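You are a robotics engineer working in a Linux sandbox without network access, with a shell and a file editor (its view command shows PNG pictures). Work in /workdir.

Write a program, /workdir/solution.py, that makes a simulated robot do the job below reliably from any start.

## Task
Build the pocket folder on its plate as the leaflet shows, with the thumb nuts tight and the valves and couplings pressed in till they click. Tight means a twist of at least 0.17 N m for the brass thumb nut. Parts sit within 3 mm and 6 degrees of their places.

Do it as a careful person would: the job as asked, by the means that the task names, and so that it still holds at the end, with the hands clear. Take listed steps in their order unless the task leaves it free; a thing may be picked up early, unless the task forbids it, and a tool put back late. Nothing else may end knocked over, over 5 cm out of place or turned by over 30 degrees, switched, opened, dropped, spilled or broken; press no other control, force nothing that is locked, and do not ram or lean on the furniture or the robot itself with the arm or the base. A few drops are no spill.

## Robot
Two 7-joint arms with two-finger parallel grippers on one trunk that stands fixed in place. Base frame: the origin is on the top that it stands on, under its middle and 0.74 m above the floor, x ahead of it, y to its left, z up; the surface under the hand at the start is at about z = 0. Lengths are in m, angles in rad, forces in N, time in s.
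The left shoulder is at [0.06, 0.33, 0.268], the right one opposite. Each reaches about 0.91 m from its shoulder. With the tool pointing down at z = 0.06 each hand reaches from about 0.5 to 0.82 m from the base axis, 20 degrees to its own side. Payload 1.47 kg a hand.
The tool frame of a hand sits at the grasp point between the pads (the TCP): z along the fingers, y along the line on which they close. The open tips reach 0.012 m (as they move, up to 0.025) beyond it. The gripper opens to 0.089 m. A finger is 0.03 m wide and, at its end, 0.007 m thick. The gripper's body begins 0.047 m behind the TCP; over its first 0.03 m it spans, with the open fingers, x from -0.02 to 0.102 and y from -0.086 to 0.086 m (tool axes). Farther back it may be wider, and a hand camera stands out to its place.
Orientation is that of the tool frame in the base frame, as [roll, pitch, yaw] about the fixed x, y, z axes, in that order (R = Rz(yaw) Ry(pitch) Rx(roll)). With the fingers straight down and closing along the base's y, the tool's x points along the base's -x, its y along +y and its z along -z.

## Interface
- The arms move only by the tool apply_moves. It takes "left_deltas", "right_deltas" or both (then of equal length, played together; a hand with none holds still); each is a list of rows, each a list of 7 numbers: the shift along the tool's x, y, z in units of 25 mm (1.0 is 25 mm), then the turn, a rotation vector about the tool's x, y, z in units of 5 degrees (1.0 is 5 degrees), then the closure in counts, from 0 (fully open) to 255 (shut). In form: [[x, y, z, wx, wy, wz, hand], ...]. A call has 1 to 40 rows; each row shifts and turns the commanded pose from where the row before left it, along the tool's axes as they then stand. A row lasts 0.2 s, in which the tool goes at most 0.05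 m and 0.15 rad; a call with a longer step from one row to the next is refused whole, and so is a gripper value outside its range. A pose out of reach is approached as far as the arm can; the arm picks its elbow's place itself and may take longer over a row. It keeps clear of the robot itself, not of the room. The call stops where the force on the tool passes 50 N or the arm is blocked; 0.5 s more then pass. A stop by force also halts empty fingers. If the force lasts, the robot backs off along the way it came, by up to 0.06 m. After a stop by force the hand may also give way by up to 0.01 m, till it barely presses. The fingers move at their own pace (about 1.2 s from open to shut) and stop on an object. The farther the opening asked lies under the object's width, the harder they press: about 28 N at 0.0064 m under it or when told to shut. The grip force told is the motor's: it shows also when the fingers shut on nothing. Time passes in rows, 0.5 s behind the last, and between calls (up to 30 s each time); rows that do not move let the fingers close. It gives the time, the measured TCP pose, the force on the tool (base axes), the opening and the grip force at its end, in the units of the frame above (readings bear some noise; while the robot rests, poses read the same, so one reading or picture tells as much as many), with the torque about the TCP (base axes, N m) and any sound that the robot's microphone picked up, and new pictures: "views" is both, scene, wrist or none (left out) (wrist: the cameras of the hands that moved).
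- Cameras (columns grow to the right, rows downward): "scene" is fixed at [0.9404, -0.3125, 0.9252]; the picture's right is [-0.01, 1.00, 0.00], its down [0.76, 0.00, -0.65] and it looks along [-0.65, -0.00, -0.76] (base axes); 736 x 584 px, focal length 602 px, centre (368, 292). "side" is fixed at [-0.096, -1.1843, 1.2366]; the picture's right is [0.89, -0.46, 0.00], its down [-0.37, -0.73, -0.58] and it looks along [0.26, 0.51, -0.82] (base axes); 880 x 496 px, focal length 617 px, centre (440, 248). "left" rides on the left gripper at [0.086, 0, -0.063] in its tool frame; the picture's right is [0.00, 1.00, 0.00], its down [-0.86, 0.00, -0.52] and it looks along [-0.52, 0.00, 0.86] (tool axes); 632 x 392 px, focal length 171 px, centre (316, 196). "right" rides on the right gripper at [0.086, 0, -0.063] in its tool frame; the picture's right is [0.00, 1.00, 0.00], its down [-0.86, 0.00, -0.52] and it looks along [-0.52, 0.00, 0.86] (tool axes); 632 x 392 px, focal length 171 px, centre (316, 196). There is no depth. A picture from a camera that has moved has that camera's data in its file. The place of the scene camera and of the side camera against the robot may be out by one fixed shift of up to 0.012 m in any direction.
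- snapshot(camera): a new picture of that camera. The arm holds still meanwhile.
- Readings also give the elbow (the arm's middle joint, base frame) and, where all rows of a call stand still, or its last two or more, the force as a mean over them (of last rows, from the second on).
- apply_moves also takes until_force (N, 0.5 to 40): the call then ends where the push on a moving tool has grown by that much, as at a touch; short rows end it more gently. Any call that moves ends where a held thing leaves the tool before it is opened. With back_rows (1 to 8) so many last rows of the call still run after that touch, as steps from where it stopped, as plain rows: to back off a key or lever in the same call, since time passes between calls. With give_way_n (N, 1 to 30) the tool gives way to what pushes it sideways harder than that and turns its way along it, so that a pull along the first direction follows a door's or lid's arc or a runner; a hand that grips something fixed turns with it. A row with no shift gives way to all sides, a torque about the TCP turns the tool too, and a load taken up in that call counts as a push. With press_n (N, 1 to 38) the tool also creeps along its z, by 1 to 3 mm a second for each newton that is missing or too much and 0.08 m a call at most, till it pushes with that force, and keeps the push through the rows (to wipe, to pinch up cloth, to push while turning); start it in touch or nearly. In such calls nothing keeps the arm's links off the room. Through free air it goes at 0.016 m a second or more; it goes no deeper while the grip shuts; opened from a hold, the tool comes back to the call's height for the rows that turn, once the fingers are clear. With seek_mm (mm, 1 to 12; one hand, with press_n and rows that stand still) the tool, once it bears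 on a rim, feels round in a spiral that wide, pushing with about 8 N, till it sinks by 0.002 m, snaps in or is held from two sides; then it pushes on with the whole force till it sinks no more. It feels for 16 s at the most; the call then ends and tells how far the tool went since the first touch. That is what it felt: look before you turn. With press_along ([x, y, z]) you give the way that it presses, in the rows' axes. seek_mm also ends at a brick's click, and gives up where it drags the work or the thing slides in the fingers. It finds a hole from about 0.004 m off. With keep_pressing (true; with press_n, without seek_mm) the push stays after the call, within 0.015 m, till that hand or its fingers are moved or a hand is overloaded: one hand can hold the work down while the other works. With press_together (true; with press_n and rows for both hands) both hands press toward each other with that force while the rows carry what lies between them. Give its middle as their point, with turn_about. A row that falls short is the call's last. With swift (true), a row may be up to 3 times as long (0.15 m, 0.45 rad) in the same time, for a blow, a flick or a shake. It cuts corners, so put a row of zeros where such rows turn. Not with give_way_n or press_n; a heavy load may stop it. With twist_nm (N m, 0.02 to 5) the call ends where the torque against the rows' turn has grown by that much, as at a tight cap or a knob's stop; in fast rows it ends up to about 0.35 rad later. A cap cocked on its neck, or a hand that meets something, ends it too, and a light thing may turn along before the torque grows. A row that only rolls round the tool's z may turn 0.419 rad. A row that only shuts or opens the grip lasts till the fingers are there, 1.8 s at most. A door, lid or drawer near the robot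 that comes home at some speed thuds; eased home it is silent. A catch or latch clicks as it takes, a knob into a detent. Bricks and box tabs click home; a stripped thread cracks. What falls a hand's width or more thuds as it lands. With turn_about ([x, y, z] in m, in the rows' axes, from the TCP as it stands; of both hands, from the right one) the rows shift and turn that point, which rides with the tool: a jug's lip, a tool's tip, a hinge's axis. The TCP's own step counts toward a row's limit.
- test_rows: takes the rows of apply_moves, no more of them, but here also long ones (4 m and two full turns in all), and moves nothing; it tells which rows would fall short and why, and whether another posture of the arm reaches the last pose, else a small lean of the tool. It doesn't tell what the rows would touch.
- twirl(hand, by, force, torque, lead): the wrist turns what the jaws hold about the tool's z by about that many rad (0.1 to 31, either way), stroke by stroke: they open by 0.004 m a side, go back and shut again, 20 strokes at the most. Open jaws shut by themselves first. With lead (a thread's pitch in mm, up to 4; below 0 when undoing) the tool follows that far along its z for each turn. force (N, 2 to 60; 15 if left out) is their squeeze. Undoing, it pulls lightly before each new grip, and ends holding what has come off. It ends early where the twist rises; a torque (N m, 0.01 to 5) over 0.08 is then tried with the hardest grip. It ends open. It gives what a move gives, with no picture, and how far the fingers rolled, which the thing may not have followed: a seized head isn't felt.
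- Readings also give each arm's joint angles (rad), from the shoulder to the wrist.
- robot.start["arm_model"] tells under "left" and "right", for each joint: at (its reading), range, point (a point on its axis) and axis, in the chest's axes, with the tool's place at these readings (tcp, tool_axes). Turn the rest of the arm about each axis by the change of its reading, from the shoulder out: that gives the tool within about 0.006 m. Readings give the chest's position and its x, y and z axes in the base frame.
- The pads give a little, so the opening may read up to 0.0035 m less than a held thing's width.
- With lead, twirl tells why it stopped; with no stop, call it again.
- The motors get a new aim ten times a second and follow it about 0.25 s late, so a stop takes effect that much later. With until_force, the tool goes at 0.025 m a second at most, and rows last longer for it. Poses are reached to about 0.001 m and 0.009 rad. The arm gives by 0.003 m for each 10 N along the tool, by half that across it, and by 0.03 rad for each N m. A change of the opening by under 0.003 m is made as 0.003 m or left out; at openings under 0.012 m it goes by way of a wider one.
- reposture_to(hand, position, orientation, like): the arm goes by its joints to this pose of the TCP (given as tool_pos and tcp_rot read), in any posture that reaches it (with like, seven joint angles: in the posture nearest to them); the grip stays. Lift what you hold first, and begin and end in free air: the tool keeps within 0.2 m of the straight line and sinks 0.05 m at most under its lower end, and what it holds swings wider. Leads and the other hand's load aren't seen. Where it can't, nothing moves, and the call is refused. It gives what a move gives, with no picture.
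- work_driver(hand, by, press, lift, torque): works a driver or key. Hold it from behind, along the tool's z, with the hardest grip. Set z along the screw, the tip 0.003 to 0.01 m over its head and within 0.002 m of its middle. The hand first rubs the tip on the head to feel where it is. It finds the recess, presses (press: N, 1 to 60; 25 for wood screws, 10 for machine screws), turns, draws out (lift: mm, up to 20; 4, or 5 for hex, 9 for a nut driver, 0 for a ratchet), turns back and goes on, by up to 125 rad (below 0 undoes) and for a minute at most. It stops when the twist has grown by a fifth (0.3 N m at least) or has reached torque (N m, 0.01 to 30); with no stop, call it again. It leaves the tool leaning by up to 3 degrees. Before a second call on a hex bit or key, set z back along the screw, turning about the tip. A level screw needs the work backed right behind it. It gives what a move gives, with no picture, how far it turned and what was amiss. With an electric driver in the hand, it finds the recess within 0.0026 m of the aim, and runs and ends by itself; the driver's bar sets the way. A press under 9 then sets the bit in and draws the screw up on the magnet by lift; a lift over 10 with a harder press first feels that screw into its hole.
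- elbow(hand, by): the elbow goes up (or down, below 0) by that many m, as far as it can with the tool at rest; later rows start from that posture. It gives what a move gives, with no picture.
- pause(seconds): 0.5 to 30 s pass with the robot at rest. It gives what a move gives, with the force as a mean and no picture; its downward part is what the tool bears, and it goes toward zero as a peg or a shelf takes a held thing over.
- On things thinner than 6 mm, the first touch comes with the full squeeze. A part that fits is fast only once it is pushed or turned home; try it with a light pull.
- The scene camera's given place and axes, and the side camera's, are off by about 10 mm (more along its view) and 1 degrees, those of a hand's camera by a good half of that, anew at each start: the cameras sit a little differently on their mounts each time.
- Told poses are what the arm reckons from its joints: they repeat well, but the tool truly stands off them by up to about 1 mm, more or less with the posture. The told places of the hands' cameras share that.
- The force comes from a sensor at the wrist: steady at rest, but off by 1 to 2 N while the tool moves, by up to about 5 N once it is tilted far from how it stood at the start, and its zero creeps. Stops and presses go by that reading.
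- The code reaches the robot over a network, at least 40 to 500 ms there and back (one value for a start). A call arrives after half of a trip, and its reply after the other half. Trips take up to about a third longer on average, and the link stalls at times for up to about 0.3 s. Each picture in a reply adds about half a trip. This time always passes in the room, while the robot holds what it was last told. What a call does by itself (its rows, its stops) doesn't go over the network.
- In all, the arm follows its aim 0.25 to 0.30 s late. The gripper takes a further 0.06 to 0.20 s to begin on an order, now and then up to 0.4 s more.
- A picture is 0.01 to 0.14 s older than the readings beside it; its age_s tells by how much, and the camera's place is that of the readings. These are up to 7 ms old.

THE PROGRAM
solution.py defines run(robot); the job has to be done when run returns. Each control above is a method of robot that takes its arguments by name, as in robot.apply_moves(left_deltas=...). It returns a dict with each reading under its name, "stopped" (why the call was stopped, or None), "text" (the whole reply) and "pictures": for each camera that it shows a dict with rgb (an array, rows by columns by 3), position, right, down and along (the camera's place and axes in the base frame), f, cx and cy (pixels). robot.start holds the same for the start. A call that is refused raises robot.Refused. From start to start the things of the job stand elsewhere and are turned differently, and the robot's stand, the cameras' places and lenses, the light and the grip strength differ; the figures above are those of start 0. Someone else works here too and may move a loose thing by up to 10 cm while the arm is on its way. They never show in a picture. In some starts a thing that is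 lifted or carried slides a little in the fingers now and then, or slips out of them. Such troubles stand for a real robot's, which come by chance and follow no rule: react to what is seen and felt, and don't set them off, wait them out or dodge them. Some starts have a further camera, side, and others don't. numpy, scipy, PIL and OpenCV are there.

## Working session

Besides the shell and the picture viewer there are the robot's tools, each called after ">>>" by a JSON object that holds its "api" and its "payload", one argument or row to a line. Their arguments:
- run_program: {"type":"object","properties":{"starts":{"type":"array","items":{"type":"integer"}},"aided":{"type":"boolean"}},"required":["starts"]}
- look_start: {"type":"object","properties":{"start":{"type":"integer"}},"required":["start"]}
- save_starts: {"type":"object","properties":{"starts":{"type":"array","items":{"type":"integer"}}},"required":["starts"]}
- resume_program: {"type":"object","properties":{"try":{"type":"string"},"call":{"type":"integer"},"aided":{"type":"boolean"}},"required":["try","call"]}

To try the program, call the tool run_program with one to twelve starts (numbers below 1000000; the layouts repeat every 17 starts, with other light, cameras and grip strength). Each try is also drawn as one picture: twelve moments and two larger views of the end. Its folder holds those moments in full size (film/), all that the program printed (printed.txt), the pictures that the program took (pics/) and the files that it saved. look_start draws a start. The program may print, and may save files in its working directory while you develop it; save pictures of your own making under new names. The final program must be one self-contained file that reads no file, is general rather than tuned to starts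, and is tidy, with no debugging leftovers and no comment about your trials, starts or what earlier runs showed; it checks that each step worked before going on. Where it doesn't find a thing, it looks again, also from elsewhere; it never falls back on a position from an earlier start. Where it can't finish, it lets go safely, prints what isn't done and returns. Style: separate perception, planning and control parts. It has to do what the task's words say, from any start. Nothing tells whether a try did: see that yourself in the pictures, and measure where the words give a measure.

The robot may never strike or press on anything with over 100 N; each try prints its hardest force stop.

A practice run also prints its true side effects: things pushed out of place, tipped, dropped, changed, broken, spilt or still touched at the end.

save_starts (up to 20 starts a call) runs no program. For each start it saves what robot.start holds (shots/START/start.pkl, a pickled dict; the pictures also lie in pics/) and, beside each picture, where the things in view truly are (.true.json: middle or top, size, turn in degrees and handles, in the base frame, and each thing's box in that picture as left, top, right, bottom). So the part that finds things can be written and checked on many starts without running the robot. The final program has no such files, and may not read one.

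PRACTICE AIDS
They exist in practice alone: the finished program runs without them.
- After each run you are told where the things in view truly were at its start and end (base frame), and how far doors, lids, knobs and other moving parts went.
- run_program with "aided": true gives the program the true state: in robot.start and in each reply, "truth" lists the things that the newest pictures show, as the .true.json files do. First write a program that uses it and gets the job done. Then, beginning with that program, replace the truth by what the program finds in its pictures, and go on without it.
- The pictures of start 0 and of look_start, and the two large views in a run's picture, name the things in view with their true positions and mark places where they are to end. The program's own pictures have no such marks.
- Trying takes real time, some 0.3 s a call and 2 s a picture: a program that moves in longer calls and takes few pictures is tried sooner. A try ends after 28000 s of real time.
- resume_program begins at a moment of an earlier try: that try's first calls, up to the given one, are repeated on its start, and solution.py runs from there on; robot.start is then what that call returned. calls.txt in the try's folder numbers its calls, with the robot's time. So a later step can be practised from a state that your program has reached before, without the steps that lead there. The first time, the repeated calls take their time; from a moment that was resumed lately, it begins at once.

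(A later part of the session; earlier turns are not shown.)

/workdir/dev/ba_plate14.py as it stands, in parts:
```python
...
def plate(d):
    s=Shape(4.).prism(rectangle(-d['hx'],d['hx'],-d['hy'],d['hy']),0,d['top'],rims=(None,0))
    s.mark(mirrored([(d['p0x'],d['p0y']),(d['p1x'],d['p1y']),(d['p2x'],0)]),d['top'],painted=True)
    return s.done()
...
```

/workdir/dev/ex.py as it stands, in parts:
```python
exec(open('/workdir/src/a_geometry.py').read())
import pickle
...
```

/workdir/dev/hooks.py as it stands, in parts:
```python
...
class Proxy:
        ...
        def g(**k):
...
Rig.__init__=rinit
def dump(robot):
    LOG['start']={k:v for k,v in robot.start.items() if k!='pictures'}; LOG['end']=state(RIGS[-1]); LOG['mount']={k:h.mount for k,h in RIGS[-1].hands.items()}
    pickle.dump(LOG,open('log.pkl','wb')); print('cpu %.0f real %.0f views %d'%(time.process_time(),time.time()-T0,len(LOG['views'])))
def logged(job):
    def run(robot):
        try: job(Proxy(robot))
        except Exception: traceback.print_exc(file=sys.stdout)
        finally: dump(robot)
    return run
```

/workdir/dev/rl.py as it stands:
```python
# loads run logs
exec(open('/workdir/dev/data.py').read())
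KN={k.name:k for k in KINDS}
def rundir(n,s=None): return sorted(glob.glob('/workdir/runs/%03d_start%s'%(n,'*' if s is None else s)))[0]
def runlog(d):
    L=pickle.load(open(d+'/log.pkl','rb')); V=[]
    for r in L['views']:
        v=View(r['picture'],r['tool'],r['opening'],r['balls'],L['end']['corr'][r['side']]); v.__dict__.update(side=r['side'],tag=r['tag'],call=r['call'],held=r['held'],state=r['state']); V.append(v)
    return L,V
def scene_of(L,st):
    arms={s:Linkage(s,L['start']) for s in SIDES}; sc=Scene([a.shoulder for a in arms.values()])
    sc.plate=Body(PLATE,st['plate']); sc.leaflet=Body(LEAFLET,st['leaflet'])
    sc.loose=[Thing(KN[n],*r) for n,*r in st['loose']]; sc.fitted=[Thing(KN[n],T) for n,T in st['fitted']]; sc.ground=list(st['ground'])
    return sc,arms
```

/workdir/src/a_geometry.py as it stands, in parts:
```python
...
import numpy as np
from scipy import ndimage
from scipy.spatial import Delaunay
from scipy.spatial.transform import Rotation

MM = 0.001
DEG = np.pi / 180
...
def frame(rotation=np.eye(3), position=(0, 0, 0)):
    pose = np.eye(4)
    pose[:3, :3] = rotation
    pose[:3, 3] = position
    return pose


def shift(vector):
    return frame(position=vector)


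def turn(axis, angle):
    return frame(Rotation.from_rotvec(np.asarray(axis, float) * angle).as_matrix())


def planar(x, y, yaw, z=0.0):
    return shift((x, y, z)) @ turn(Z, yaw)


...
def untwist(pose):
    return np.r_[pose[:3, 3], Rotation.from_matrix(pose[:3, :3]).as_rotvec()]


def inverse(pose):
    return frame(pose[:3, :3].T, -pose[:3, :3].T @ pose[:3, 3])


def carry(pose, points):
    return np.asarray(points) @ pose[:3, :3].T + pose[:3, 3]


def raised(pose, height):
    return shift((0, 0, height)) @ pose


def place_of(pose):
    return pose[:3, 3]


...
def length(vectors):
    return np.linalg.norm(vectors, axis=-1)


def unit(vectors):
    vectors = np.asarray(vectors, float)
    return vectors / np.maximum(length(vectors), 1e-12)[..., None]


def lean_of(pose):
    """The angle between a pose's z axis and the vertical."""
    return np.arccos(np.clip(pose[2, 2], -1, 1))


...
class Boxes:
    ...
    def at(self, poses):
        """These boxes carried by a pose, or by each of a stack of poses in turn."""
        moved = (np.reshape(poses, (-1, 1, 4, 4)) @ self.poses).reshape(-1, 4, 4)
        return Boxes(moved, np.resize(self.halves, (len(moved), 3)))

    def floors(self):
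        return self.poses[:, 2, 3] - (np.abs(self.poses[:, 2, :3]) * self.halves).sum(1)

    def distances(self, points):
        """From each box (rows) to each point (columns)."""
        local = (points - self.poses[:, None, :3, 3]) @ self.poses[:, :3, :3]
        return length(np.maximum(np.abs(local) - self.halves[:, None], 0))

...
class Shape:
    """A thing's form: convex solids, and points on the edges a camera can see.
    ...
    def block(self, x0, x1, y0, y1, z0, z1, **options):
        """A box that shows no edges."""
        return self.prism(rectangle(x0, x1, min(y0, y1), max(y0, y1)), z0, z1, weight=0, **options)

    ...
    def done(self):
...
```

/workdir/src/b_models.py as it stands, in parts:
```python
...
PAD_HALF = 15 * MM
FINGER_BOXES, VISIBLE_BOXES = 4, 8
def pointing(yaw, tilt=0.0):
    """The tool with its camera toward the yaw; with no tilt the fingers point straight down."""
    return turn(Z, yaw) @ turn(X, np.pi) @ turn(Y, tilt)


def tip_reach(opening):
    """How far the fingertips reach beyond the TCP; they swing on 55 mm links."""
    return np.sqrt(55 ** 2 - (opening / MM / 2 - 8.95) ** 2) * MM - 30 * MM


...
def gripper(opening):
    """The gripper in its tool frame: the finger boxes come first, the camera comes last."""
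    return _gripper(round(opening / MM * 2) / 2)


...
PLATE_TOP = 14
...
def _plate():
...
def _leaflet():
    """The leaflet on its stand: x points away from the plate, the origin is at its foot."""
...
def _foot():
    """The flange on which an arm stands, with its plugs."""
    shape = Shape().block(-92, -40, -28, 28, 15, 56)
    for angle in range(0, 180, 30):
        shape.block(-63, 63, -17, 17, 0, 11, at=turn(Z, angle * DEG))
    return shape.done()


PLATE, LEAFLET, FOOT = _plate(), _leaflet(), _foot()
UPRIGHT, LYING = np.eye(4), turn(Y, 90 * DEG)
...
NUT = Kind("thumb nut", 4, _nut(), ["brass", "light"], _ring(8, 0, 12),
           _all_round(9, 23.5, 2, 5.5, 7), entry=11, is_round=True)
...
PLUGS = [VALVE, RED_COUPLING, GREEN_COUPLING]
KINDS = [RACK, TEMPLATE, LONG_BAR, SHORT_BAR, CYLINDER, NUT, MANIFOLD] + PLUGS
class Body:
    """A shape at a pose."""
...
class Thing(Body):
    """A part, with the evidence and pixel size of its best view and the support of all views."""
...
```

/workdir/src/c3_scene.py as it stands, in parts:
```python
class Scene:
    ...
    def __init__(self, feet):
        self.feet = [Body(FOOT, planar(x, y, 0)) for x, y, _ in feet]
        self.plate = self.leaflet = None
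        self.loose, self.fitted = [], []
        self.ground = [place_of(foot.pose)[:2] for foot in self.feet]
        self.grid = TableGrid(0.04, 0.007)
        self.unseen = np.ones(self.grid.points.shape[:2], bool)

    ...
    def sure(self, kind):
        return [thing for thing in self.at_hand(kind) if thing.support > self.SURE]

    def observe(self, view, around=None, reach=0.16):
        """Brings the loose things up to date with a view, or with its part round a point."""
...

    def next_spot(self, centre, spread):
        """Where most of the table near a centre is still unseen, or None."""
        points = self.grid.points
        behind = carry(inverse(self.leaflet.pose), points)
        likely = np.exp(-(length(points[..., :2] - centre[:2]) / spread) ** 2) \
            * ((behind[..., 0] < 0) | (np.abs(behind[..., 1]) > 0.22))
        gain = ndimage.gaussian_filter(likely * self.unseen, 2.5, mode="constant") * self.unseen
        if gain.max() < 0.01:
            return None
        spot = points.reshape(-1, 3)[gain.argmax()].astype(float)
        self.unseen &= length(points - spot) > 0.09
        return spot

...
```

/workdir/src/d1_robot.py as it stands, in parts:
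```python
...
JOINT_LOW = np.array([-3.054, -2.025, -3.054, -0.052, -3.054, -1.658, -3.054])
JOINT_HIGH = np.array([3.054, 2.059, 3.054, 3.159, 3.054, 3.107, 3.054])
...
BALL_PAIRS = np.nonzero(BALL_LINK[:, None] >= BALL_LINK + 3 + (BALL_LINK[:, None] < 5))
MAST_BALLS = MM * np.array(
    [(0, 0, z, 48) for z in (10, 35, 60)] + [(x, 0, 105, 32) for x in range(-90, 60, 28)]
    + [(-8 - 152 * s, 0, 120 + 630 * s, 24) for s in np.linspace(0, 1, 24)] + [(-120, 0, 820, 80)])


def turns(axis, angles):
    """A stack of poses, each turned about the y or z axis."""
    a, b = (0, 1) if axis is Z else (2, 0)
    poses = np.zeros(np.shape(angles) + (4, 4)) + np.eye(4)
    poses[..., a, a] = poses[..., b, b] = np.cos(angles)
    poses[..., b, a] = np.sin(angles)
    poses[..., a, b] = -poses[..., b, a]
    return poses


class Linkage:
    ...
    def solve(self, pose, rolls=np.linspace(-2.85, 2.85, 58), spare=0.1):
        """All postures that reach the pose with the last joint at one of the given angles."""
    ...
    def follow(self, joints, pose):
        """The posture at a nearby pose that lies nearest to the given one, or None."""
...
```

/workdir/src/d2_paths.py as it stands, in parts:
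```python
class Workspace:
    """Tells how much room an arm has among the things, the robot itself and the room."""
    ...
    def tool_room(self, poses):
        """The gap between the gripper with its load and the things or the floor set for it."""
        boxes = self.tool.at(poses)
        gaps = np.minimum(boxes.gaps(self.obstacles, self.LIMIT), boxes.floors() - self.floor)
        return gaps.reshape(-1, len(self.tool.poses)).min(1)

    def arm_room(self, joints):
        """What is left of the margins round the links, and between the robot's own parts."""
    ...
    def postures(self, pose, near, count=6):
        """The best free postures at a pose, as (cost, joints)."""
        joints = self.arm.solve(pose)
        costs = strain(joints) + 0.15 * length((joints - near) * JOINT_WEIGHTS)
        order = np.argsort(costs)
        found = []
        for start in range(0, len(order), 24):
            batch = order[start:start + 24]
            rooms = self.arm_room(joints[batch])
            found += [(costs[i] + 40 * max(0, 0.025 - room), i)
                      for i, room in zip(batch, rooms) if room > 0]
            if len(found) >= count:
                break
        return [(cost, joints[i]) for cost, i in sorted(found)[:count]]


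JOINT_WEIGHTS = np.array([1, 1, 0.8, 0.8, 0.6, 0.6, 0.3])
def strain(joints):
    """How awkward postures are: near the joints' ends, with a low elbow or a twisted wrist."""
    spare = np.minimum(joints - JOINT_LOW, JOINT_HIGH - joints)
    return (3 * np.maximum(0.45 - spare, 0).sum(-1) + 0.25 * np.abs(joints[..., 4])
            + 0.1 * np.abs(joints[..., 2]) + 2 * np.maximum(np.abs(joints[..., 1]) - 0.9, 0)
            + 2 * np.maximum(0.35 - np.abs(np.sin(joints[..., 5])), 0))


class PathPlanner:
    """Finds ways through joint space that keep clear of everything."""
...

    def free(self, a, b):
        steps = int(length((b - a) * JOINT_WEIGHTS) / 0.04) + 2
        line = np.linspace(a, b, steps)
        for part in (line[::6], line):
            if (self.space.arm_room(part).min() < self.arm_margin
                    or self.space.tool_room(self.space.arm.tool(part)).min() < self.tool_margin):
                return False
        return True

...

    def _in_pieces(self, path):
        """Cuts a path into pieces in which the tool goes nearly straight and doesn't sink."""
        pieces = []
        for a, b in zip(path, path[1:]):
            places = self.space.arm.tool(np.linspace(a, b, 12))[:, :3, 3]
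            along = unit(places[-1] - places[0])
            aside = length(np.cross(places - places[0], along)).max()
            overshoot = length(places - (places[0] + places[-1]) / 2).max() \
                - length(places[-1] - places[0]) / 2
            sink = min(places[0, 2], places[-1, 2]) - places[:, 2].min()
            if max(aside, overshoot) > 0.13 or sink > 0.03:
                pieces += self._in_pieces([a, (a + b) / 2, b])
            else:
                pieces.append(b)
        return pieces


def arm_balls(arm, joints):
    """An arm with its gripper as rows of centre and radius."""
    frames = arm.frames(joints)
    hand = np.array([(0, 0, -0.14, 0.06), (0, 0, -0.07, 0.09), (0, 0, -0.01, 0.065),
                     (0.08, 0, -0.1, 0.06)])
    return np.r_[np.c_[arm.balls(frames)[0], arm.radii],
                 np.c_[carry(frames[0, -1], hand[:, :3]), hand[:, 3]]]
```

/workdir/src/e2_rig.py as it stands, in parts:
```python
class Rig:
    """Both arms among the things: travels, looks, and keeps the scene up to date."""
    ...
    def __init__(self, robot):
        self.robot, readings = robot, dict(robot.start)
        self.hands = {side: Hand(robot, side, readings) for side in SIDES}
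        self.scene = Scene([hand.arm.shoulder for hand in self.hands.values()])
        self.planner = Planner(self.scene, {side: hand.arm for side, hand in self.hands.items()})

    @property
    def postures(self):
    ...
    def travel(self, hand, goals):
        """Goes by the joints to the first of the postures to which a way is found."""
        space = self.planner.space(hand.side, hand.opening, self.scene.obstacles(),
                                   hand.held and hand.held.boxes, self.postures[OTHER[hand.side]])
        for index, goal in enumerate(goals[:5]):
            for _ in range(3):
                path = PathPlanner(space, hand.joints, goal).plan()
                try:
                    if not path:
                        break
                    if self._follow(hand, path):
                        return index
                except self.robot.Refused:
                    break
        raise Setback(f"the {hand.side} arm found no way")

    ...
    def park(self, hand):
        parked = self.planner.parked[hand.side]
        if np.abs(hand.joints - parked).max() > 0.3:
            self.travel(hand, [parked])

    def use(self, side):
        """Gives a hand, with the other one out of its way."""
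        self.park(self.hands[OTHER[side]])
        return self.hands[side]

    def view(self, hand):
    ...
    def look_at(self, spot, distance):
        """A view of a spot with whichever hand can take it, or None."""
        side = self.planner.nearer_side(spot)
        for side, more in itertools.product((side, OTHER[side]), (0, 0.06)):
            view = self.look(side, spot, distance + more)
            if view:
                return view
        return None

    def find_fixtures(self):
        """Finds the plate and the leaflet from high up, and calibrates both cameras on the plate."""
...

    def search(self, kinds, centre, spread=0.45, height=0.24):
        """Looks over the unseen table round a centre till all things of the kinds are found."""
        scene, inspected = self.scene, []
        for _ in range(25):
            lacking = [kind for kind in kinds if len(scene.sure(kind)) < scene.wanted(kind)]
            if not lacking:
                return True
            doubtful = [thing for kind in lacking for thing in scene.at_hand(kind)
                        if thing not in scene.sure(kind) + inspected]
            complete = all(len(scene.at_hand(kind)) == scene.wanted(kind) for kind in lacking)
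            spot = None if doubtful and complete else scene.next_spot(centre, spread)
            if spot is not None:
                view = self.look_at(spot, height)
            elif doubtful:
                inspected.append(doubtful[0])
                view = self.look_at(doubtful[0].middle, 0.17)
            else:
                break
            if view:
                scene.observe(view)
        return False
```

```bash
cd /workdir; mkdir -p bak; cp -r src bak/src1; python3 - <<'E'
p='/workdir/src/b_models.py'; s=open(p).read()
s=s.replace('''PLATE, LEAFLET, FOOT = _plate(), _leaflet(), _foot()''','''def _mast_foot():
    """The foot of the mast between the arms, with its motor and bracket."""
    shape = Shape().block(-32, 32, -32, 32, 40, 88).block(-110, 71, -24, 24, 88, 108)
    for angle in range(0, 180, 30):
        shape.block(-47, 47, -12.5, 12.5, 0, 40, at=turn(Z, angle * DEG))
    return shape.done()


PLATE, LEAFLET, FOOT, MAST_FOOT = _plate(), _leaflet(), _foot(), _mast_foot()''')
open(p,'w').write(s)

p='/workdir/src/d1_robot.py'; s=open(p).read()
a=s.index('MAST_BALLS = '); b=s.index('def turns')
s=s[:a]+'''MAST_BALLS = MM * np.array(
    [(0, 0, z, 25) for z in range(20, 130, 20)]
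    + [(-8 - 152 * s, 0, 120 + 630 * s, 24) for s in np.linspace(0, 1, 24)] + [(-120, 0, 820, 80)])


'''+s[b:]
open(p,'w').write(s)

p='/workdir/src/a_geometry.py'; s=open(p).read()
s=s.replace("from scipy import ndimage\n","from scipy import ndimage\nfrom scipy.sparse.csgraph import dijkstra\n")
open(p,'w').write(s)

p='/workdir/src/d2_paths.py'; s=open(p).read()
s=s.replace("strain(joints) + 0.15 * length","strain(joints) + 0.2 * length")
s=s.replace('''            + 0.1 * np.abs(joints[..., 2]) + 2 * np.maximum(np.abs(joints[..., 1]) - 0.9, 0)
            + 2 * np.maximum(0.35 - np.abs(np.sin(joints[..., 5])), 0))''','''            + 0.1 * np.abs(joints[..., 2]) + np.maximum(np.abs(joints[..., [2, 4]]) - 1.6, 0).sum(-1)
            + 2 * np.maximum(np.abs(joints[..., 1]) - 0.9, 0)
            + 2 * np.maximum(0.35 - np.abs(np.sin(joints[..., 5])), 0))''')
a=s.index('    def free(self, a, b):'); b=s.index('    def _in_pieces')
s=s[:a]+'''    def _clear(self, joints):
        """Which postures keep the margins, with the hand low and not pointing up."""
        tools = self.space.arm.tool(joints)
        clear = (tools[:, 2, 2] < 0.4) & (tools[:, 2, 3] < 0.7)
        for check in (lambda: self.space.tool_room(tools[clear]) >= self.tool_margin,
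                      lambda: self.space.arm_room(joints[clear]) >= self.arm_margin):
            if clear.any():
                clear[clear] = check()
        return clear

    def _free(self, a, b):
        line = np.linspace(a, b, int(length((b - a) * JOINT_WEIGHTS) / 0.04) + 2)
        return self._clear(line[::6]).all() and self._clear(line).all()

    def _waypoints(self, count=120):
        """Postures near the straight way, and easy ones all round with the hand pointing down."""
        random = np.random.default_rng(0)
        between = self.start + random.uniform(-0.1, 1.1, (2 * count, 1)) * (self.goal - self.start)
        near, easy = between[:count], between[count:]
        near += random.normal(size=near.shape) * random.uniform(0.05, 0.5, (count, 1))
        easy[:, :5] = np.c_[easy[:, 0], np.zeros((count, 4))] \\
            + random.uniform((-1, -1.2, -0.4, 1.3, -0.4), (1, 0.5, 0.4, 2.8, 0.4), (count, 5))
        easy[:, 5] = np.pi - easy[:, 1] - easy[:, 3] + random.uniform(-0.7, 0.4, count)
        points = np.clip(between, JOINT_LOW + 0.15, JOINT_HIGH - 0.15)
        return points[self._clear(points)]

    def plan(self, patience=300):
        """The postures to go through, ending with the goal, or None."""
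        if self._free(self.start, self.goal):
            return self._in_pieces([self.start, self.goal])
        points = np.vstack([self.start, self.goal, self._waypoints()])
        places = self.space.arm.tool(points)[:, :3, 3]
        costs = length((points[:, None] - points) * JOINT_WEIGHTS) \\
            + 2 * length(places[:, None] - places) + 0.3
        costs[0, 1] = costs[1, 0] = 0
        free = set()
        for _ in range(patience):
            onward = dijkstra(costs, indices=1, return_predecessors=True)[1]
            path = [0]
            while path[-1] > -1 and path[-1] != 1:
                path.append(onward[path[-1]])
            if path[-1] != 1:
                return None
            for a, b in reversed(list(zip(path, path[1:]))):
                if (a, b) not in free and not self._free(points[a], points[b]):
                    costs[a, b] = costs[b, a] = 0
                    break
                free.add((a, b))
            else:
                return self._in_pieces(points[path])
        return None

'''+s[b:]
open(p,'w').write(s)

p='/workdir/src/c3_scene.py'; s=open(p).read()
s=s.replace('''for x, y, _ in feet]
''','''for x, y, _ in feet]
        self.feet.append(Body(MAST_FOOT, np.eye(4)))
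''')
a=s.index('    def next_spot'); 
s=s[:a]+'''    def next_spot(self, centre, radius, side_sign):
        """Where most of the table round a centre is still unseen, or None."""
        points = self.grid.points
        away = length(points[..., :2] - centre[:2])
        behind = carry(inverse(self.leaflet.pose), points)
        likely = (away < radius) * np.exp(-(away / radius) ** 2) * (points[..., 0] > -0.1) \\
            * ((behind[..., 0] < 0) | (np.abs(behind[..., 1]) > 0.22))
        gain = ndimage.gaussian_filter(likely * self.unseen, 2.5, mode="constant") * self.unseen
        if gain.max() < 0.02:
            return None
        gain[points[..., 1] * side_sign < -0.1] *= 0.3
        spot = points.reshape(-1, 3)[gain.argmax()].astype(float)
        self.unseen &= length(points - spot) > 0.09
        return spot

    def free_spots(self, but=None):
        """Places on the table with the free room round each."""
        points = self.grid.points.reshape(-1, 3).astype(float)
        ground = np.vstack(self.ground + [carry(self.plate.pose, PLATE.corners)[:, :2]])
        points = points[Delaunay(ground).find_simplex(points[:, :2]) >= 0]
        return points * (1, 1, 0), self.obstacles(but).distances(points).min(0)
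'''
open(p,'w').write(s)

p='/workdir/src/e2_rig.py'; s=open(p).read()
s=s.replace('''        self.planner = Planner(self.scene, {side: hand.arm for side, hand in self.hands.items()})
''','''        self.planner = Planner(self.scene, {side: hand.arm for side, hand in self.hands.items()})
        self.active = "left"
''')
s=s.replace('''        self.park(self.hands[OTHER[side]])
''','''        self.park(self.hands[OTHER[side]])
        self.active = side
''')
s=s.replace('''        for index, goal in enumerate(goals[:5]):
            for _ in range(3):
                path = PathPlanner(space, hand.joints, goal).plan()''','''        for patience, (index, goal) in itertools.product((30, 300), enumerate(goals[:4])):
            for _ in range(3):
                path = PathPlanner(space, hand.joints, goal).plan(patience)''')
s=s.replace("def search(self, kinds, centre, spread=0.45, height=0.24):","def search(self, kinds, centre, radius=0.63, height=0.24):")
s=s.replace("spot = None if doubtful and complete else scene.next_spot(centre, spread)","spot = None if doubtful and complete \\\n                else scene.next_spot(centre, radius, SIDES[self.active])")
s=s.replace('''        side = self.planner.nearer_side(spot)
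''','''        side = self.planner.nearer_side(spot + 0.05 * SIDES[self.active] * Y)
''')
open(p,'w').write(s)
E
cat > src/d3_transfers.py <<'E'


SIDES = {"left": 1, "right": -1}
OTHER = {"left": "right", "right": "left"}
TILTS = np.array([0, 15, -15, 30, -30, 45, -38, 58]) * DEG
PARTS_HEIGHT, TRAVEL_HEIGHT, LEAFLET_HEIGHT = 0.035, 0.085, 0.29
HOVER, RELEASE = 0.045, 7 * MM

# A grip gives the tool's pose in the thing's frame.  An approach leads to the tool's pose at
# a thing or a seat, from a hover that lies one step back.  A station adds the hand, the pose
# over the hover at which it travels, and the posture there.
Grip = namedtuple("Grip", "cost tool width")
Approach = namedtuple("Approach", "cost pose back opening")
Station = namedtuple("Station", "cost approach side top joints")
Transfer = namedtuple("Transfer", "cost thing grip station goals")


def by_cost(options):
    return sorted(options, key=lambda option: option[0])


def distance_between(a, b):
    """How far two poses lie apart; a turn counts as the way that it takes 50 mm from its axis."""
    six = untwist(inverse(a) @ b)
    return length(six[:3]) + 0.05 * length(six[3:])


def pad_point(tilt, sunk, tip):
    """The middle of the level line across a pad that runs so far above its lowest corner."""
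    rise = abs(np.sin(tilt))
    along = min(sunk / max(rise, 1e-9), 2 * PAD_HALF)
    back = (sunk + max(sunk - 2 * PAD_HALF * rise, 0)) / np.cos(tilt) / 2
    return np.array([np.sign(tilt) * (along / 2 - PAD_HALF), 0, tip - back])


def grips(thing):
    """The ways to take a thing as it lies."""
    floor = carry(thing.pose, thing.shape.corners)[:, 2].min()
    surface = np.vstack([thing.shape.points, thing.shape.corners])
    for site in thing.kind.sites:
        axis, point = thing.pose[:3, :3] @ site.axis, carry(thing.pose, np.multiply(site.point, MM))
        if abs(axis[2]) > 0.35:
            continue
        width, deepest = site.width * MM, min(site.deepest * MM, point[2] - floor - 1.5 * MM)
        shares = (0, 0.5, -0.5, 1, -1) if site.reach > 5 else (0,)
        for across, tilt, share in itertools.product((axis, -axis), TILTS, shares):
            ahead = unit(np.cross(across, -Z))
            level = frame(np.column_stack([ahead, across, np.cross(ahead, across)]),
                          point + share * site.reach * MM * ahead)
            sunk = min(site.depth * MM + PAD_HALF * abs(np.sin(tilt)), deepest)
            tool = inverse(thing.pose) @ level @ turn(Y, tilt) \
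                @ shift(-pad_point(tilt, sunk, tip_reach(width)))
            if gripper(width + 2 * MM).boxes.at(tool).distances(surface).min() > 0:
                yield Grip(site.cost + 2 * abs(tilt) + 0.6 * abs(share), tool, width)


def elbow_room(pose, back, opening, obstacles):
    """What is left of the gripper's margins, 4 mm at most, on its way from a hover to a pose."""
    boxes = gripper(opening).boxes
    margins = np.where(np.arange(len(boxes.poses)) < FINGER_BOXES, 0.7 * MM, 4 * MM)
    if (boxes.at(pose).floors() < margins).any():
        return -np.inf
    room = 4 * MM
    for shares in ([0], [0.15, 0.35, 0.65, 1]):
        if room > -MM:
            gaps = boxes.at([shift(share * back) @ pose for share in shares]).gaps(obstacles, 8 * MM)
            room = min(room, (gaps.reshape(len(shares), -1) - margins).min())
    return room


def tightness(room):
    return 0.25 * (4 - room / MM)


def approach_to_take(thing, grip, obstacles):
    """The way in for the open fingers, along them or from straight above, or None."""
    pose = thing.pose @ grip.tool
    backs = [-0.06 * pose[:3, 2]] * bool(pose[2, 2] > -0.98) + [HOVER * Z]
    for spare, back in itertools.product((12 * MM, 7 * MM), backs):
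        room = min(elbow_room(pose, back, grip.width + spare, obstacles), spare - 6 * MM)
        if room > 0 and thing.boxes.at([shift(share * back) for share in (0.3, 0.6, 1)]) \
                .gaps(obstacles, MM).min() > 0:
            return Approach(tightness(room), pose, back, grip.width + spare)
    return None


def approaches_to_leave(kind, grip, goals, obstacles):
    """The ways down to those of the goals at which the fingers can open."""
    found = []
    for goal in goals:
        pose, back = goal @ grip.tool, max(HOVER, kind.entry + 0.012) * Z
        lean = np.pi - lean_of(pose)
        to_screw = kind is NUT and place_of(goal)[2] > 2 * PLATE_TOP * MM
        if lean > 65 * DEG or to_screw and max(lean / DEG, length(place_of(grip.tool)[:2]) / MM) > 4:
            continue
        room = elbow_room(pose, back, grip.width + RELEASE, obstacles)
        if room > 0:
            found.append(Approach(lean + tightness(room), pose, back, grip.width + RELEASE))
    return by_cost(found)


def spins(kind, seat):
    """The poses that do for a seat."""
    count = 24 if kind in PLUGS else 12 if kind.is_round else 1
    return [seat @ turn(Z, 2 * np.pi * k / count) for k in range(count)]


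class Planner:
    """Chooses hands, grips and postures.  The hand that doesn't work is taken to be parked."""

    def __init__(self, scene, arms):
        self.scene, self.arms = scene, arms
        self.failures = []
        self._stations = {}
        self.parked = {}
        for side, sign in SIDES.items():
            postures = arms[side].solve(shift((0.05, 0.7 * sign, 0.38)) @ pointing(sign * 90 * DEG))
            self.parked[side] = postures[strain(postures).argmin()]

    def space(self, side, opening, obstacles, load=None, other_joints=None):
        other = OTHER[side]
        joints = self.parked[other] if other_joints is None else other_joints
        floor = PARTS_HEIGHT if self.scene.leaflet else LEAFLET_HEIGHT
        return Workspace(self.arms[side], arm_balls(self.arms[other], joints), obstacles, floor,
                         opening, load)

    def nearer_side(self, point):
        return min(SIDES, key=lambda side: length(point[:2] - self.arms[side].shoulder[:2]))

    def lookouts(self, side, opening, mount, spot, distance, near, yaws, tilts):
        """Postures in which the hand's camera looks at a spot, the best first."""
        space = self.space(side, opening, self.scene.obstacles())
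        found = []
        for (rank, tilt), yaw in itertools.product(enumerate(tilts), yaws):
            camera = pointing(yaw, tilt) @ mount
            pose = shift(spot - distance * camera[:3, 2] - place_of(camera)) @ pointing(yaw, tilt)
            if len(found) < 12 and space.tool_room(pose)[0] > 0.025:
                found += [(cost + 0.6 * min(rank, 1), joints)
                          for cost, joints in space.postures(pose, near, 1)]
        return [joints for _, joints in by_cost(found)]

    def _station(self, side, approach, load, obstacles, near):
        """How an arm gets down along an approach from the height at which it travels, or None."""
        key = side, approach.opening, (np.round([*approach.pose.flat, *approach.back], 4) + 0).tobytes()
        if key not in self._stations:
            space = self.space(side, approach.opening, obstacles, load)
            self._stations[key] = self._way_down(side, space, approach, near)
        return self._stations[key]

    def _way_down(self, side, space, approach, near):
        hover = shift(approach.back) @ approach.pose
        top = raised(hover, max(TRAVEL_HEIGHT - space.tool.at(hover).floors().min(), 0))
        way = [hover, frame(top[:3, :3], (place_of(top) + place_of(hover)) / 2), top]
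        if space.tool.at(way).gaps(space.obstacles, space.LIMIT).min() < 2 * MM:
            return None
        failed = sum(side == where and distance_between(tried, approach.pose) < 0.02
                     for where, tried in self.failures)
        for cost, joints in space.postures(approach.pose, near, 4):
            postures = [joints]
            for pose in way:
                joints = None if joints is None else space.arm.follow(joints, pose)
                postures.append(joints)
            rooms = [0] if joints is None else space.arm_room(np.array(postures))
            if min(rooms) > 0:
                cramped = 40 * max(0, 0.02 - rooms[-1]) + 40 * max(0, 0.02 - space.tool_room(top)[0])
                return Station(approach.cost + cost + cramped + 3 * failed, approach, side, top, joints)
        return None

    def _stations_for(self, side, approaches, load, obstacles, near):
        return by_cost(filter(None, (self._station(side, approach, load, obstacles, near)
                                     for approach in approaches)))

    def placings(self, side, held, width, goals, near):
        """The stations at which a held thing, given in the tool's frame, comes to one of the goals."""
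        self._stations.clear()
        obstacles = self.scene.obstacles()
        ends = approaches_to_leave(held.kind, Grip(0, inverse(held.pose), width), goals, obstacles)
        return self._stations_for(side, ends, held.boxes, obstacles, near)

    def transfer(self, things, goals, postures, enough=8):
        """The best way to bring one of the things to one of the goals, or None."""
        self._stations.clear()
        around = {thing: self.scene.obstacles(but=thing) for thing in things}
        found = []
        for _, grip, thing in by_cost((grip.cost, grip, thing)
                                      for thing in things for grip in grips(thing)):
            if len(found) >= enough or any(plan.cost < grip.cost + 1 for plan in found):
                break
            obstacles, load = around[thing], thing.shape.boxes.at(inverse(grip.tool))
            start = approach_to_take(thing, grip, obstacles)
            ends = start and approaches_to_leave(thing.kind, grip, goals, obstacles)
            for side, near in postures.items() if ends else ():
                take = self._station(side, start, load, obstacles, near)
                leave = take and self._stations_for(side, ends, load, obstacles, take.joints)
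                if leave:
                    found.append(Transfer(grip.cost + take.cost + leave[0].cost, thing, grip, take, goals))
        return by_cost(found)[0] if found else None

    def resting_poses(self, kind, but=None, count=5):
        """For each of the best free spots on the table, the poses in which a thing may lie there."""
        points, room = self.scene.free_spots(but)
        reach = np.min([np.abs(length(points[:, :2] - arm.shoulder[:2]) - 0.4)
                        for arm in self.arms.values()], 0)
        room = room - kind.shape.radius
        score = np.where(room > 0.015, np.minimum(room, 0.1) - 0.25 * reach
                         - 0.05 * length(points - place_of(self.scene.plate.pose)), -np.inf)
        for _ in range(count):
            if score.max() > -np.inf:
                spot = points[score.argmax()]
                score[length(points - spot) < 0.1] = -np.inf
                yield [planar(*spot[:2], yaw) @ rest for rest in kind.rests
                       for yaw in np.arange(0, 360, 30) * DEG]

    def relay(self, things, goals, postures):
        """A transfer that lays one of the things down where it can be taken as the goals need."""
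        for thing in things:
            for poses in self.resting_poses(thing.kind, but=thing):
                if not self.transfer([thing], poses, postures, 1):
                    continue
                onward = [(self.transfer([Thing(thing.kind, pose)], goals, postures, 2), pose)
                          for pose in poses]
                onward = by_cost((plan.cost, pose) for plan, pose in onward if plan)
                for count in (2, len(onward)) if onward else ():
                    plan = self.transfer([thing], [pose for _, pose in onward[:count]], postures)
                    if plan:
                        return plan
        return None
E
cat > solution.py <<'E'
exec(open('/workdir/dev/hooks.py').read())
def job(robot):
    rig=Rig(robot); rig.find_fixtures(); sc=rig.scene
    for _ in range(14):
        spot=sc.next_spot(sc.plate.middle,0.63,SIDES[rig.active])
        if spot is None: break
        v=rig.look_at(spot,0.24)
        if v: sc.observe(v)
    print('found all',rig.search(KINDS,sc.plate.middle))
    print('lacks',[(k.name,k.count-len(sc.sure(k))) for k in KINDS if len(sc.sure(k))<k.count])
run=logged(job)
E
sed -i 's/^def dump(robot):/def dump(robot):\n    sys.stdout.flush()/' dev/hooks.py; OMP_NUM_THREADS=1 python3 - <<'E'
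exec(open('/workdir/dev/rl.py').read())
L,V=runlog(rundir(16)); sc,arms=scene_of(L,L['end']); pl=Planner(sc,arms); print(pl.parked)
sp=pl.space('right',0.088,sc.obstacles())
for spot in ((-0.1,-0.1,0),(0.6,-0.2,0),(0.3,0.3,0),(0.0,-0.6,0)):
    t=time.time(); g=pl.lookouts('right',0.088,L['mount']['right'],np.array(spot,float),0.24,pl.parked['right'],Rig.ALL_YAWS,Rig.LOOKING_TILTS); t1=time.time()-t
    t=time.time(); p=PathPlanner(sp,pl.parked['right'],g[0]).plan(); print(spot,g[0],t1,time.time()-t,p and np.round(arms['right'].tool(np.array(p))[:,:3,3],2).tolist())
E
```

```text
{'left': array([ 1.683 , -0.3504, -0.0671,  1.9541, -0.023 ,  1.5372,  0.05  ]), 'right': array([-1.6834, -0.3491,  0.0675,  1.953 ,  0.0231,  1.537 , -0.05  ])}
(-0.1, -0.1, 0) [-2.0857  0.5203 -1.7493  2.406   0.1306  1.2405  2.25  ] 0.1581270694732666 0.009696245193481445 [[-0.25, -0.48, 0.15], [-0.14, -0.1, 0.14]]
(0.6, -0.2, 0) [-0.932   0.6365  1.053   1.9141 -0.0024  0.8652 -1.55  ] 0.044136762619018555 0.008030176162719727 [[0.41, -0.65, 0.21], [0.6, -0.24, 0.14]]
(0.3, 0.3, 0) [ 0.4239  0.6638  0.7491  1.7231  0.0728  0.6347 -1.15  ] 0.056450605392456055 0.06792473793029785 [[0.57, -0.45, 0.26], [0.58, -0.08, 0.21], [0.34, 0.24, 0.17], [0.32, 0.26, 0.14]]
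(0.0, -0.6, 0) [-2.0241 -0.2349 -0.2103  2.5699  0.4066  1.1778 -2.45  ] 0.041973114013671875 0.0052716732025146484 [[-0.04, -0.6, 0.14]]
```

>>> {"api": "run_program", "payload": {
  "starts": [34,35,36,37,38,39,40,41,42]
}}

```text
start 34: the program ran to its end; ended at 185 s after 92 calls; force stops 0; side effects: none; picture: runs/018_start34/film.png
truly, at the start (base frame, m): pocket template middle [0.391, 0.017, 0.013], turned 21.0 degrees; long folding bar middle [0.064, -0.148, 0.014], turned -103.0 degrees; air cylinder middle [0.233, -0.559, 0.015], turned -174.0 degrees; short folding bar middle [0.255, 0.103, 0.014], turned -95.0 degrees; air cylinder middle [0.117, -0.537, 0.015], turned -94.0 degrees; short folding bar middle [0.119, 0.012, 0.014], turned 76.0 degrees; air cylinder middle [0.337, -0.756, 0.015], turned -90.0 degrees; long folding bar middle [0.225, -0.017, 0.014], turned 122.0 degrees; air cylinder middle [0.123, -0.838, 0.015], turned 15.0 degrees; air manifold middle [0.428, 0.191, 0.011], turned 0.0 degrees; brass thumb nut middle [0.113, -0.406, 0.007], turned 101.0 degrees; throttle valve middle [0.524, -0.49, 0.007], turned 128.0 degrees; brass thumb nut middle [0.418, -0.721, 0.007], turned 70.0 degrees; throttle valve middle [0.132, -0.627, 0.007], turned -134.0 degrees; brass thumb nut middle [0.31, -0.632, 0.007], turned 118.0 degrees; throttle valve middle [0.152, -0.763, 0.007], turned -122.0 degrees
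truly, at the end (base frame, m): pocket template middle [0.391, 0.017, 0.013], turned 21.0 degrees; long folding bar middle [0.064, -0.148, 0.014], turned -103.0 degrees; air cylinder middle [0.233, -0.559, 0.015], turned -174.0 degrees; short folding bar middle [0.255, 0.103, 0.014], turned -95.0 degrees; air cylinder middle [0.117, -0.537, 0.015], turned -94.0 degrees; short folding bar middle [0.119, 0.012, 0.014], turned 76.0 degrees; air cylinder middle [0.337, -0.756, 0.015], turned -90.0 degrees; long folding bar middle [0.225, -0.017, 0.014], turned 122.0 degrees; air cylinder middle [0.123, -0.838, 0.015], turned 15.0 degrees; air manifold middle [0.428, 0.191, 0.011], turned 0.0 degrees; brass thumb nut middle [0.113, -0.406, 0.007], turned 101.0 degrees; throttle valve middle [0.524, -0.49, 0.007], turned 128.0 degrees; brass thumb nut middle [0.418, -0.721, 0.007], turned 70.0 degrees; throttle valve middle [0.132, -0.627, 0.007], turned -134.0 degrees; brass thumb nut middle [0.31, -0.632, 0.007], turned 118.0 degrees; throttle valve middle [0.152, -0.763, 0.007], turned -122.0 degrees
 -0.5, -0.5] w 0.0889
60 120s r apply look<look_at [ 379.6 -796.4  148. ] F [-0.6, -0.8, -0.6] w 0.0889
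61 snap right picture<view<look
62 126s r repos travel<look<look_at [ -42.  -639.1  148.2] F [0.2, -0.1, 0.1] w 0.0889
63 127s r apply look<look_at [ -42.1 -639.5  148.3] F [0.0, 0.0, 0.1] w 0.0889
64 snap right picture<view<look
65 132s r repos travel<look<look_at [ -34.2 -277.5  127.1] F [-0.8, 0.0, 1.0] w 0.0889
66 134s r apply look<look_at [ -34.1 -277.5  126.9] F [-0.8, -0.4, 0.9] w 0.0889
67 snap right picture<view<look
68 138s r repos travel<look<look_at [-205.6 -389.4  185.6] F [-0.1, -0.3, 0.0] w 0.0889
69 139s r repos travel<look<look_at [-133.9 -706.2  180.7] F [0.0, -0.7, -0.4] w 0.0889
70 140s r repos travel<look<look_at [ 273.2 -849.1  111.3] F [-0.3, -0.7, 0.1] w 0.0889
71 142s r repos travel<look<look_at [ 686.7 -641.7  127.2] F [-0.4, -0.7, -0.1] w 0.0889
72 143s r apply look<look_at [ 686.3 -642.5  126.7] F [-0.8, -0.9, -0.3] w 0.0889
73 snap right picture<view<look
74 148s r repos travel<park<use [  49.6 -700.2  380.4] F [-0.1, -0.1, 0.2] w 0.0889
75 151s l repos travel<look<look_at [-254.3  498.2  177.8] F [0.2, 0.3, -0.3] w 0.0889
76 154s l repos travel<look<look_at [-175.8  117.6  114.6] F [0.1, 0.2, -0.5] w 0.0889
77 155s l repos travel<look<look_at [-166.5   79.3  127. ] F [0.1, 0.3, -0.5] w 0.0889
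78 157s l apply look<look_at [-166.2   78.8  127. ] F [0.2, 0.2, -0.6] w 0.0889
79 snap left picture<view<look
80 162s l repos travel<look<look_at [-157.   261.5  212.3] F [0.0, 0.3, -0.4] w 0.0889
81 165s l repos travel<look<look_at [-24.4 643.7 123.2] F [-0.1, 0.0, -0.6] w 0.0889
82 167s l repos travel<look<look_at [282.8 660.4 128.2] F [0.2, 0.3, -0.3] w 0.0889
83 168s l repos travel<look<look_at [536.8 408.5 193.3] F [0.0, 0.3, -0.3] w 0.0889
84 170s l repos travel<look<look_at [580.5 237.3 148.5] F [0.2, 0.3, -0.3] w 0.0889
85 171s l apply look<look_at [580.3 237.2 148.5] F [0.3, 0.2, -0.4] w 0.0889
86 snap left picture<view<look
87 176s l repos travel<park<use [410.9 633.9 250.5] F [0.2, 0.5, -0.4] w 0.0889
88 178s l repos travel<park<use [ 50.9 700.4 380.2] F [0.2, 0.3, -0.4] w 0.0889
89 181s r repos travel<look<look_at [ 339.  -840.8  287.9] F [-0.2, -0.3, 0.5] w 0.0889
90 182s r repos travel<look<look_at [ 682.8 -699.4  148.6] F [-0.6, -0.1, 0.3] w 0.0889
91 184s r apply look<look_at [ 684.1 -698.9  148.7] F [-0.2, -0.2, 0.9] w 0.0889
92 snap right picture<view<look
found all False
lacks [('valve', 1)]
cpu 47 real 267 views 21

start 35: the program ran to its end; ended at 173 s after 92 calls; force stops 0; side effects: none; picture: runs/018_start35/film.png
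truly, at the start (base frame, m): pocket template middle [0.371, -0.018, 0.013], turned 40.0 degrees; long folding bar middle [0.197, -0.022, 0.014], turned 137.0 degrees; air cylinder middle [0.183, -0.839, 0.015], turned 16.0 degrees; short folding bar middle [0.165, 0.079, 0.014], turned -20.0 degrees; air cylinder middle [0.353, -0.802, 0.015], turned 101.0 degrees; short folding bar middle [0.109, -0.221, 0.014], turned -40.0 degrees; air cylinder middle [0.143, -0.464, 0.015], turned 81.0 degrees; long folding bar middle [0.441, 0.239, 0.014], turned -95.0 degrees; air cylinder middle [0.539, -0.723, 0.015], turned 77.0 degrees; air manifold middle [0.319, 0.148, 0.011], turned 39.0 degrees; brass thumb nut middle [0.518, -0.478, 0.007], turned 23.0 degrees; throttle valve middle [0.145, -0.616, 0.007], turned -56.0 degrees; brass thumb nut middle [0.233, -0.53, 0.007], turned -47.0 degrees; throttle valve middle [0.328, -0.588, 0.007], turned 69.0 degrees; brass thumb nut middle [0.215, -0.638, 0.007], turned 49.0 degrees; throttle valve middle [0.548, -0.609, 0.007], turned -46.0 degrees
truly, at the end (base frame, m): pocket template middle [0.371, -0.018, 0.013], turned 40.0 degrees; long folding bar middle [0.197, -0.022, 0.014], turned 137.0 degrees; air cylinder middle [0.183, -0.839, 0.015], turned 16.0 degrees; short folding bar middle [0.165, 0.079, 0.014], turned -20.0 degrees; air cylinder middle [0.353, -0.802, 0.015], turned 101.0 degrees; short folding bar middle [0.109, -0.221, 0.014], turned -40.0 degrees; air cylinder middle [0.143, -0.464, 0.015], turned 81.0 degrees; long folding bar middle [0.441, 0.239, 0.014], turned -95.0 degrees; air cylinder middle [0.539, -0.723, 0.015], turned 77.0 degrees; air manifold middle [0.319, 0.148, 0.011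], turned 39.0 degrees; brass thumb nut middle [0.518, -0.478, 0.007], turned 23.0 degrees; brass thumb nut middle [0.233, -0.53, 0.007], turned -47.0 degrees; throttle valve middle [0.328, -0.588, 0.007], turned 69.0 degrees; brass thumb nut middle [0.215, -0.638, 0.007], turned 49.0 degrees; throttle valve middle [0.548, -0.609, 0.007], turned -46.0 degrees; throttle valve middle [0.201, -0.584, 0.007], turned -63.0 degrees
 -0.5, -0.6] w 0.0889
60 110s r apply look<look_at [ 378.7 -796.4  147.7] F [-0.3, -0.7, -0.8] w 0.0889
61 snap right picture<view<look
62 115s r repos travel<look<look_at [   2.6 -739.9  147.8] F [-0.2, -0.5, -0.9] w 0.0889
63 116s r apply look<look_at [   3.4 -740.8  147.8] F [-0.3, -0.4, -0.5] w 0.0889
64 snap right picture<view<look
65 121s r repos travel<look<look_at [-188.6 -425.9  197.6] F [0.0, 0.1, -0.5] w 0.0889
66 124s r repos travel<look<look_at [ -34.5 -277.1  126.4] F [-0.1, 0.1, 0.6] w 0.0889
67 125s r apply look<look_at [ -34.5 -277.1  126.4] F [0.1, 0.1, 0.9] w 0.0889
68 snap right picture<view<look
69 129s r repos travel<look<look_at [-217.8 -383.5  176.8] F [0.1, 0.1, -0.7] w 0.0889
70 131s r repos travel<look<look_at [-161.8 -713.2  213.8] F [-0.1, 0.0, 0.1] w 0.0889
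71 133s r repos travel<look<look_at [ 269.9 -877.2  181.3] F [-0.2, 0.0, 0.1] w 0.0889
72 134s r repos travel<look<look_at [ 717.8 -597.4  148.7] F [0.5, 0.4, -0.7] w 0.0889
73 136s r apply look<look_at [ 718.4 -598.9  148. ] F [-0.3, -0.1, -0.7] w 0.0889
74 snap right picture<view<look
75 140s r repos travel<park<use [ 379.7 -803.3  281. ] F [-0.1, 0.4, 0.3] w 0.0889
76 142s r repos travel<park<use [  49.8 -699.9  380.1] F [-0.3, 0.5, -0.1] w 0.0889
77 145s l repos travel<look<look_at [-255.   497.8  178. ] F [0.3, -0.1, 0.1] w 0.0889
78 148s l repos travel<look<look_at [-176.1  116.9  114.6] F [0.4, -0.1, -0.1] w 0.0889
79 148s l repos travel<look<look_at [-167.    79.4  127.1] F [0.3, -0.1, -0.1] w 0.0889
80 150s l apply look<look_at [-166.9   79.9  126.8] F [0.3, -0.1, 0.0] w 0.0889
81 snap left picture<view<look
82 154s l repos travel<look<look_at [-120.8  294.4  192.8] F [0.1, -0.1, -0.2] w 0.0889
83 156s l repos travel<look<look_at [112.  602.  153.2] F [-0.3, -0.4, 0.3] w 0.0889
84 158s l repos travel<look<look_at [358.4 494.  175.7] F [0.1, 0.3, 0.4] w 0.0889
85 160s l repos travel<look<look_at [419.2 202.5 148.9] F [0.7, 0.0, 0.1] w 0.0889
86 161s l apply look<look_at [419.3 202.8 148.9] F [0.6, 0.0, 0.0] w 0.0889
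87 snap left picture<view<look
88 165s l repos travel<park<use [400.  534.3 292.7] F [0.3, 0.0, 0.1] w 0.0889
89 168s l repos travel<park<use [ 51.1 699.9 380.3] F [0.1, -0.4, -0.1] w 0.0889
90 171s r repos travel<look<look_at [ 556.4 -945.6  139. ] F [-0.1, 0.4, 0.4] w 0.0889
91 173s r apply look<look_at<search [ 557.7 -944.5  137.6] F [0.0, 0.0, 0.1] w 0.0889
92 snap right picture<view<look
found all False
lacks [('valve', 1)]
cpu 47 real 262 views 21

start 36: the program ran to its end; ended at 225 s after 100 calls; force stops 3, the hardest at 186 N; side effects: none; picture: runs/018_start36/film.png
truly, at the start (base frame, m): pocket template middle [0.642, 0.349, 0.013], turned -8.0 degrees; long folding bar middle [0.487, 0.434, 0.014], turned -86.0 degrees; air cylinder middle [0.179, 0.319, 0.015], turned 140.0 degrees; short folding bar middle [0.585, 0.479, 0.014], turned -152.0 degrees; air cylinder middle [0.154, 0.078, 0.015], turned 43.0 degrees; short folding bar middle [0.239, 0.469, 0.014], turned 40.0 degrees; air cylinder middle [-0.169, 0.029, 0.015], turned -132.0 degrees; long folding bar middle [0.316, 0.587, 0.014], turned -119.0 degrees; air cylinder middle [0.002, 0.167, 0.015], turned -125.0 degrees; air manifold middle [0.524, 0.614, 0.011], turned -38.0 degrees; brass thumb nut middle [0.051, -0.067, 0.007], turned -167.0 degrees; throttle valve middle [0.147, -0.002, 0.007], turned -68.0 degrees; brass thumb nut middle [0.117, -0.034, 0.007], turned -145.0 degrees; throttle valve middle [-0.037, -0.105, 0.007], turned -128.0 degrees; brass thumb nut middle [0.098, 0.251, 0.007], turned -43.0 degrees; throttle valve middle [0.207, 0.006, 0.007], turned -25.0 degrees
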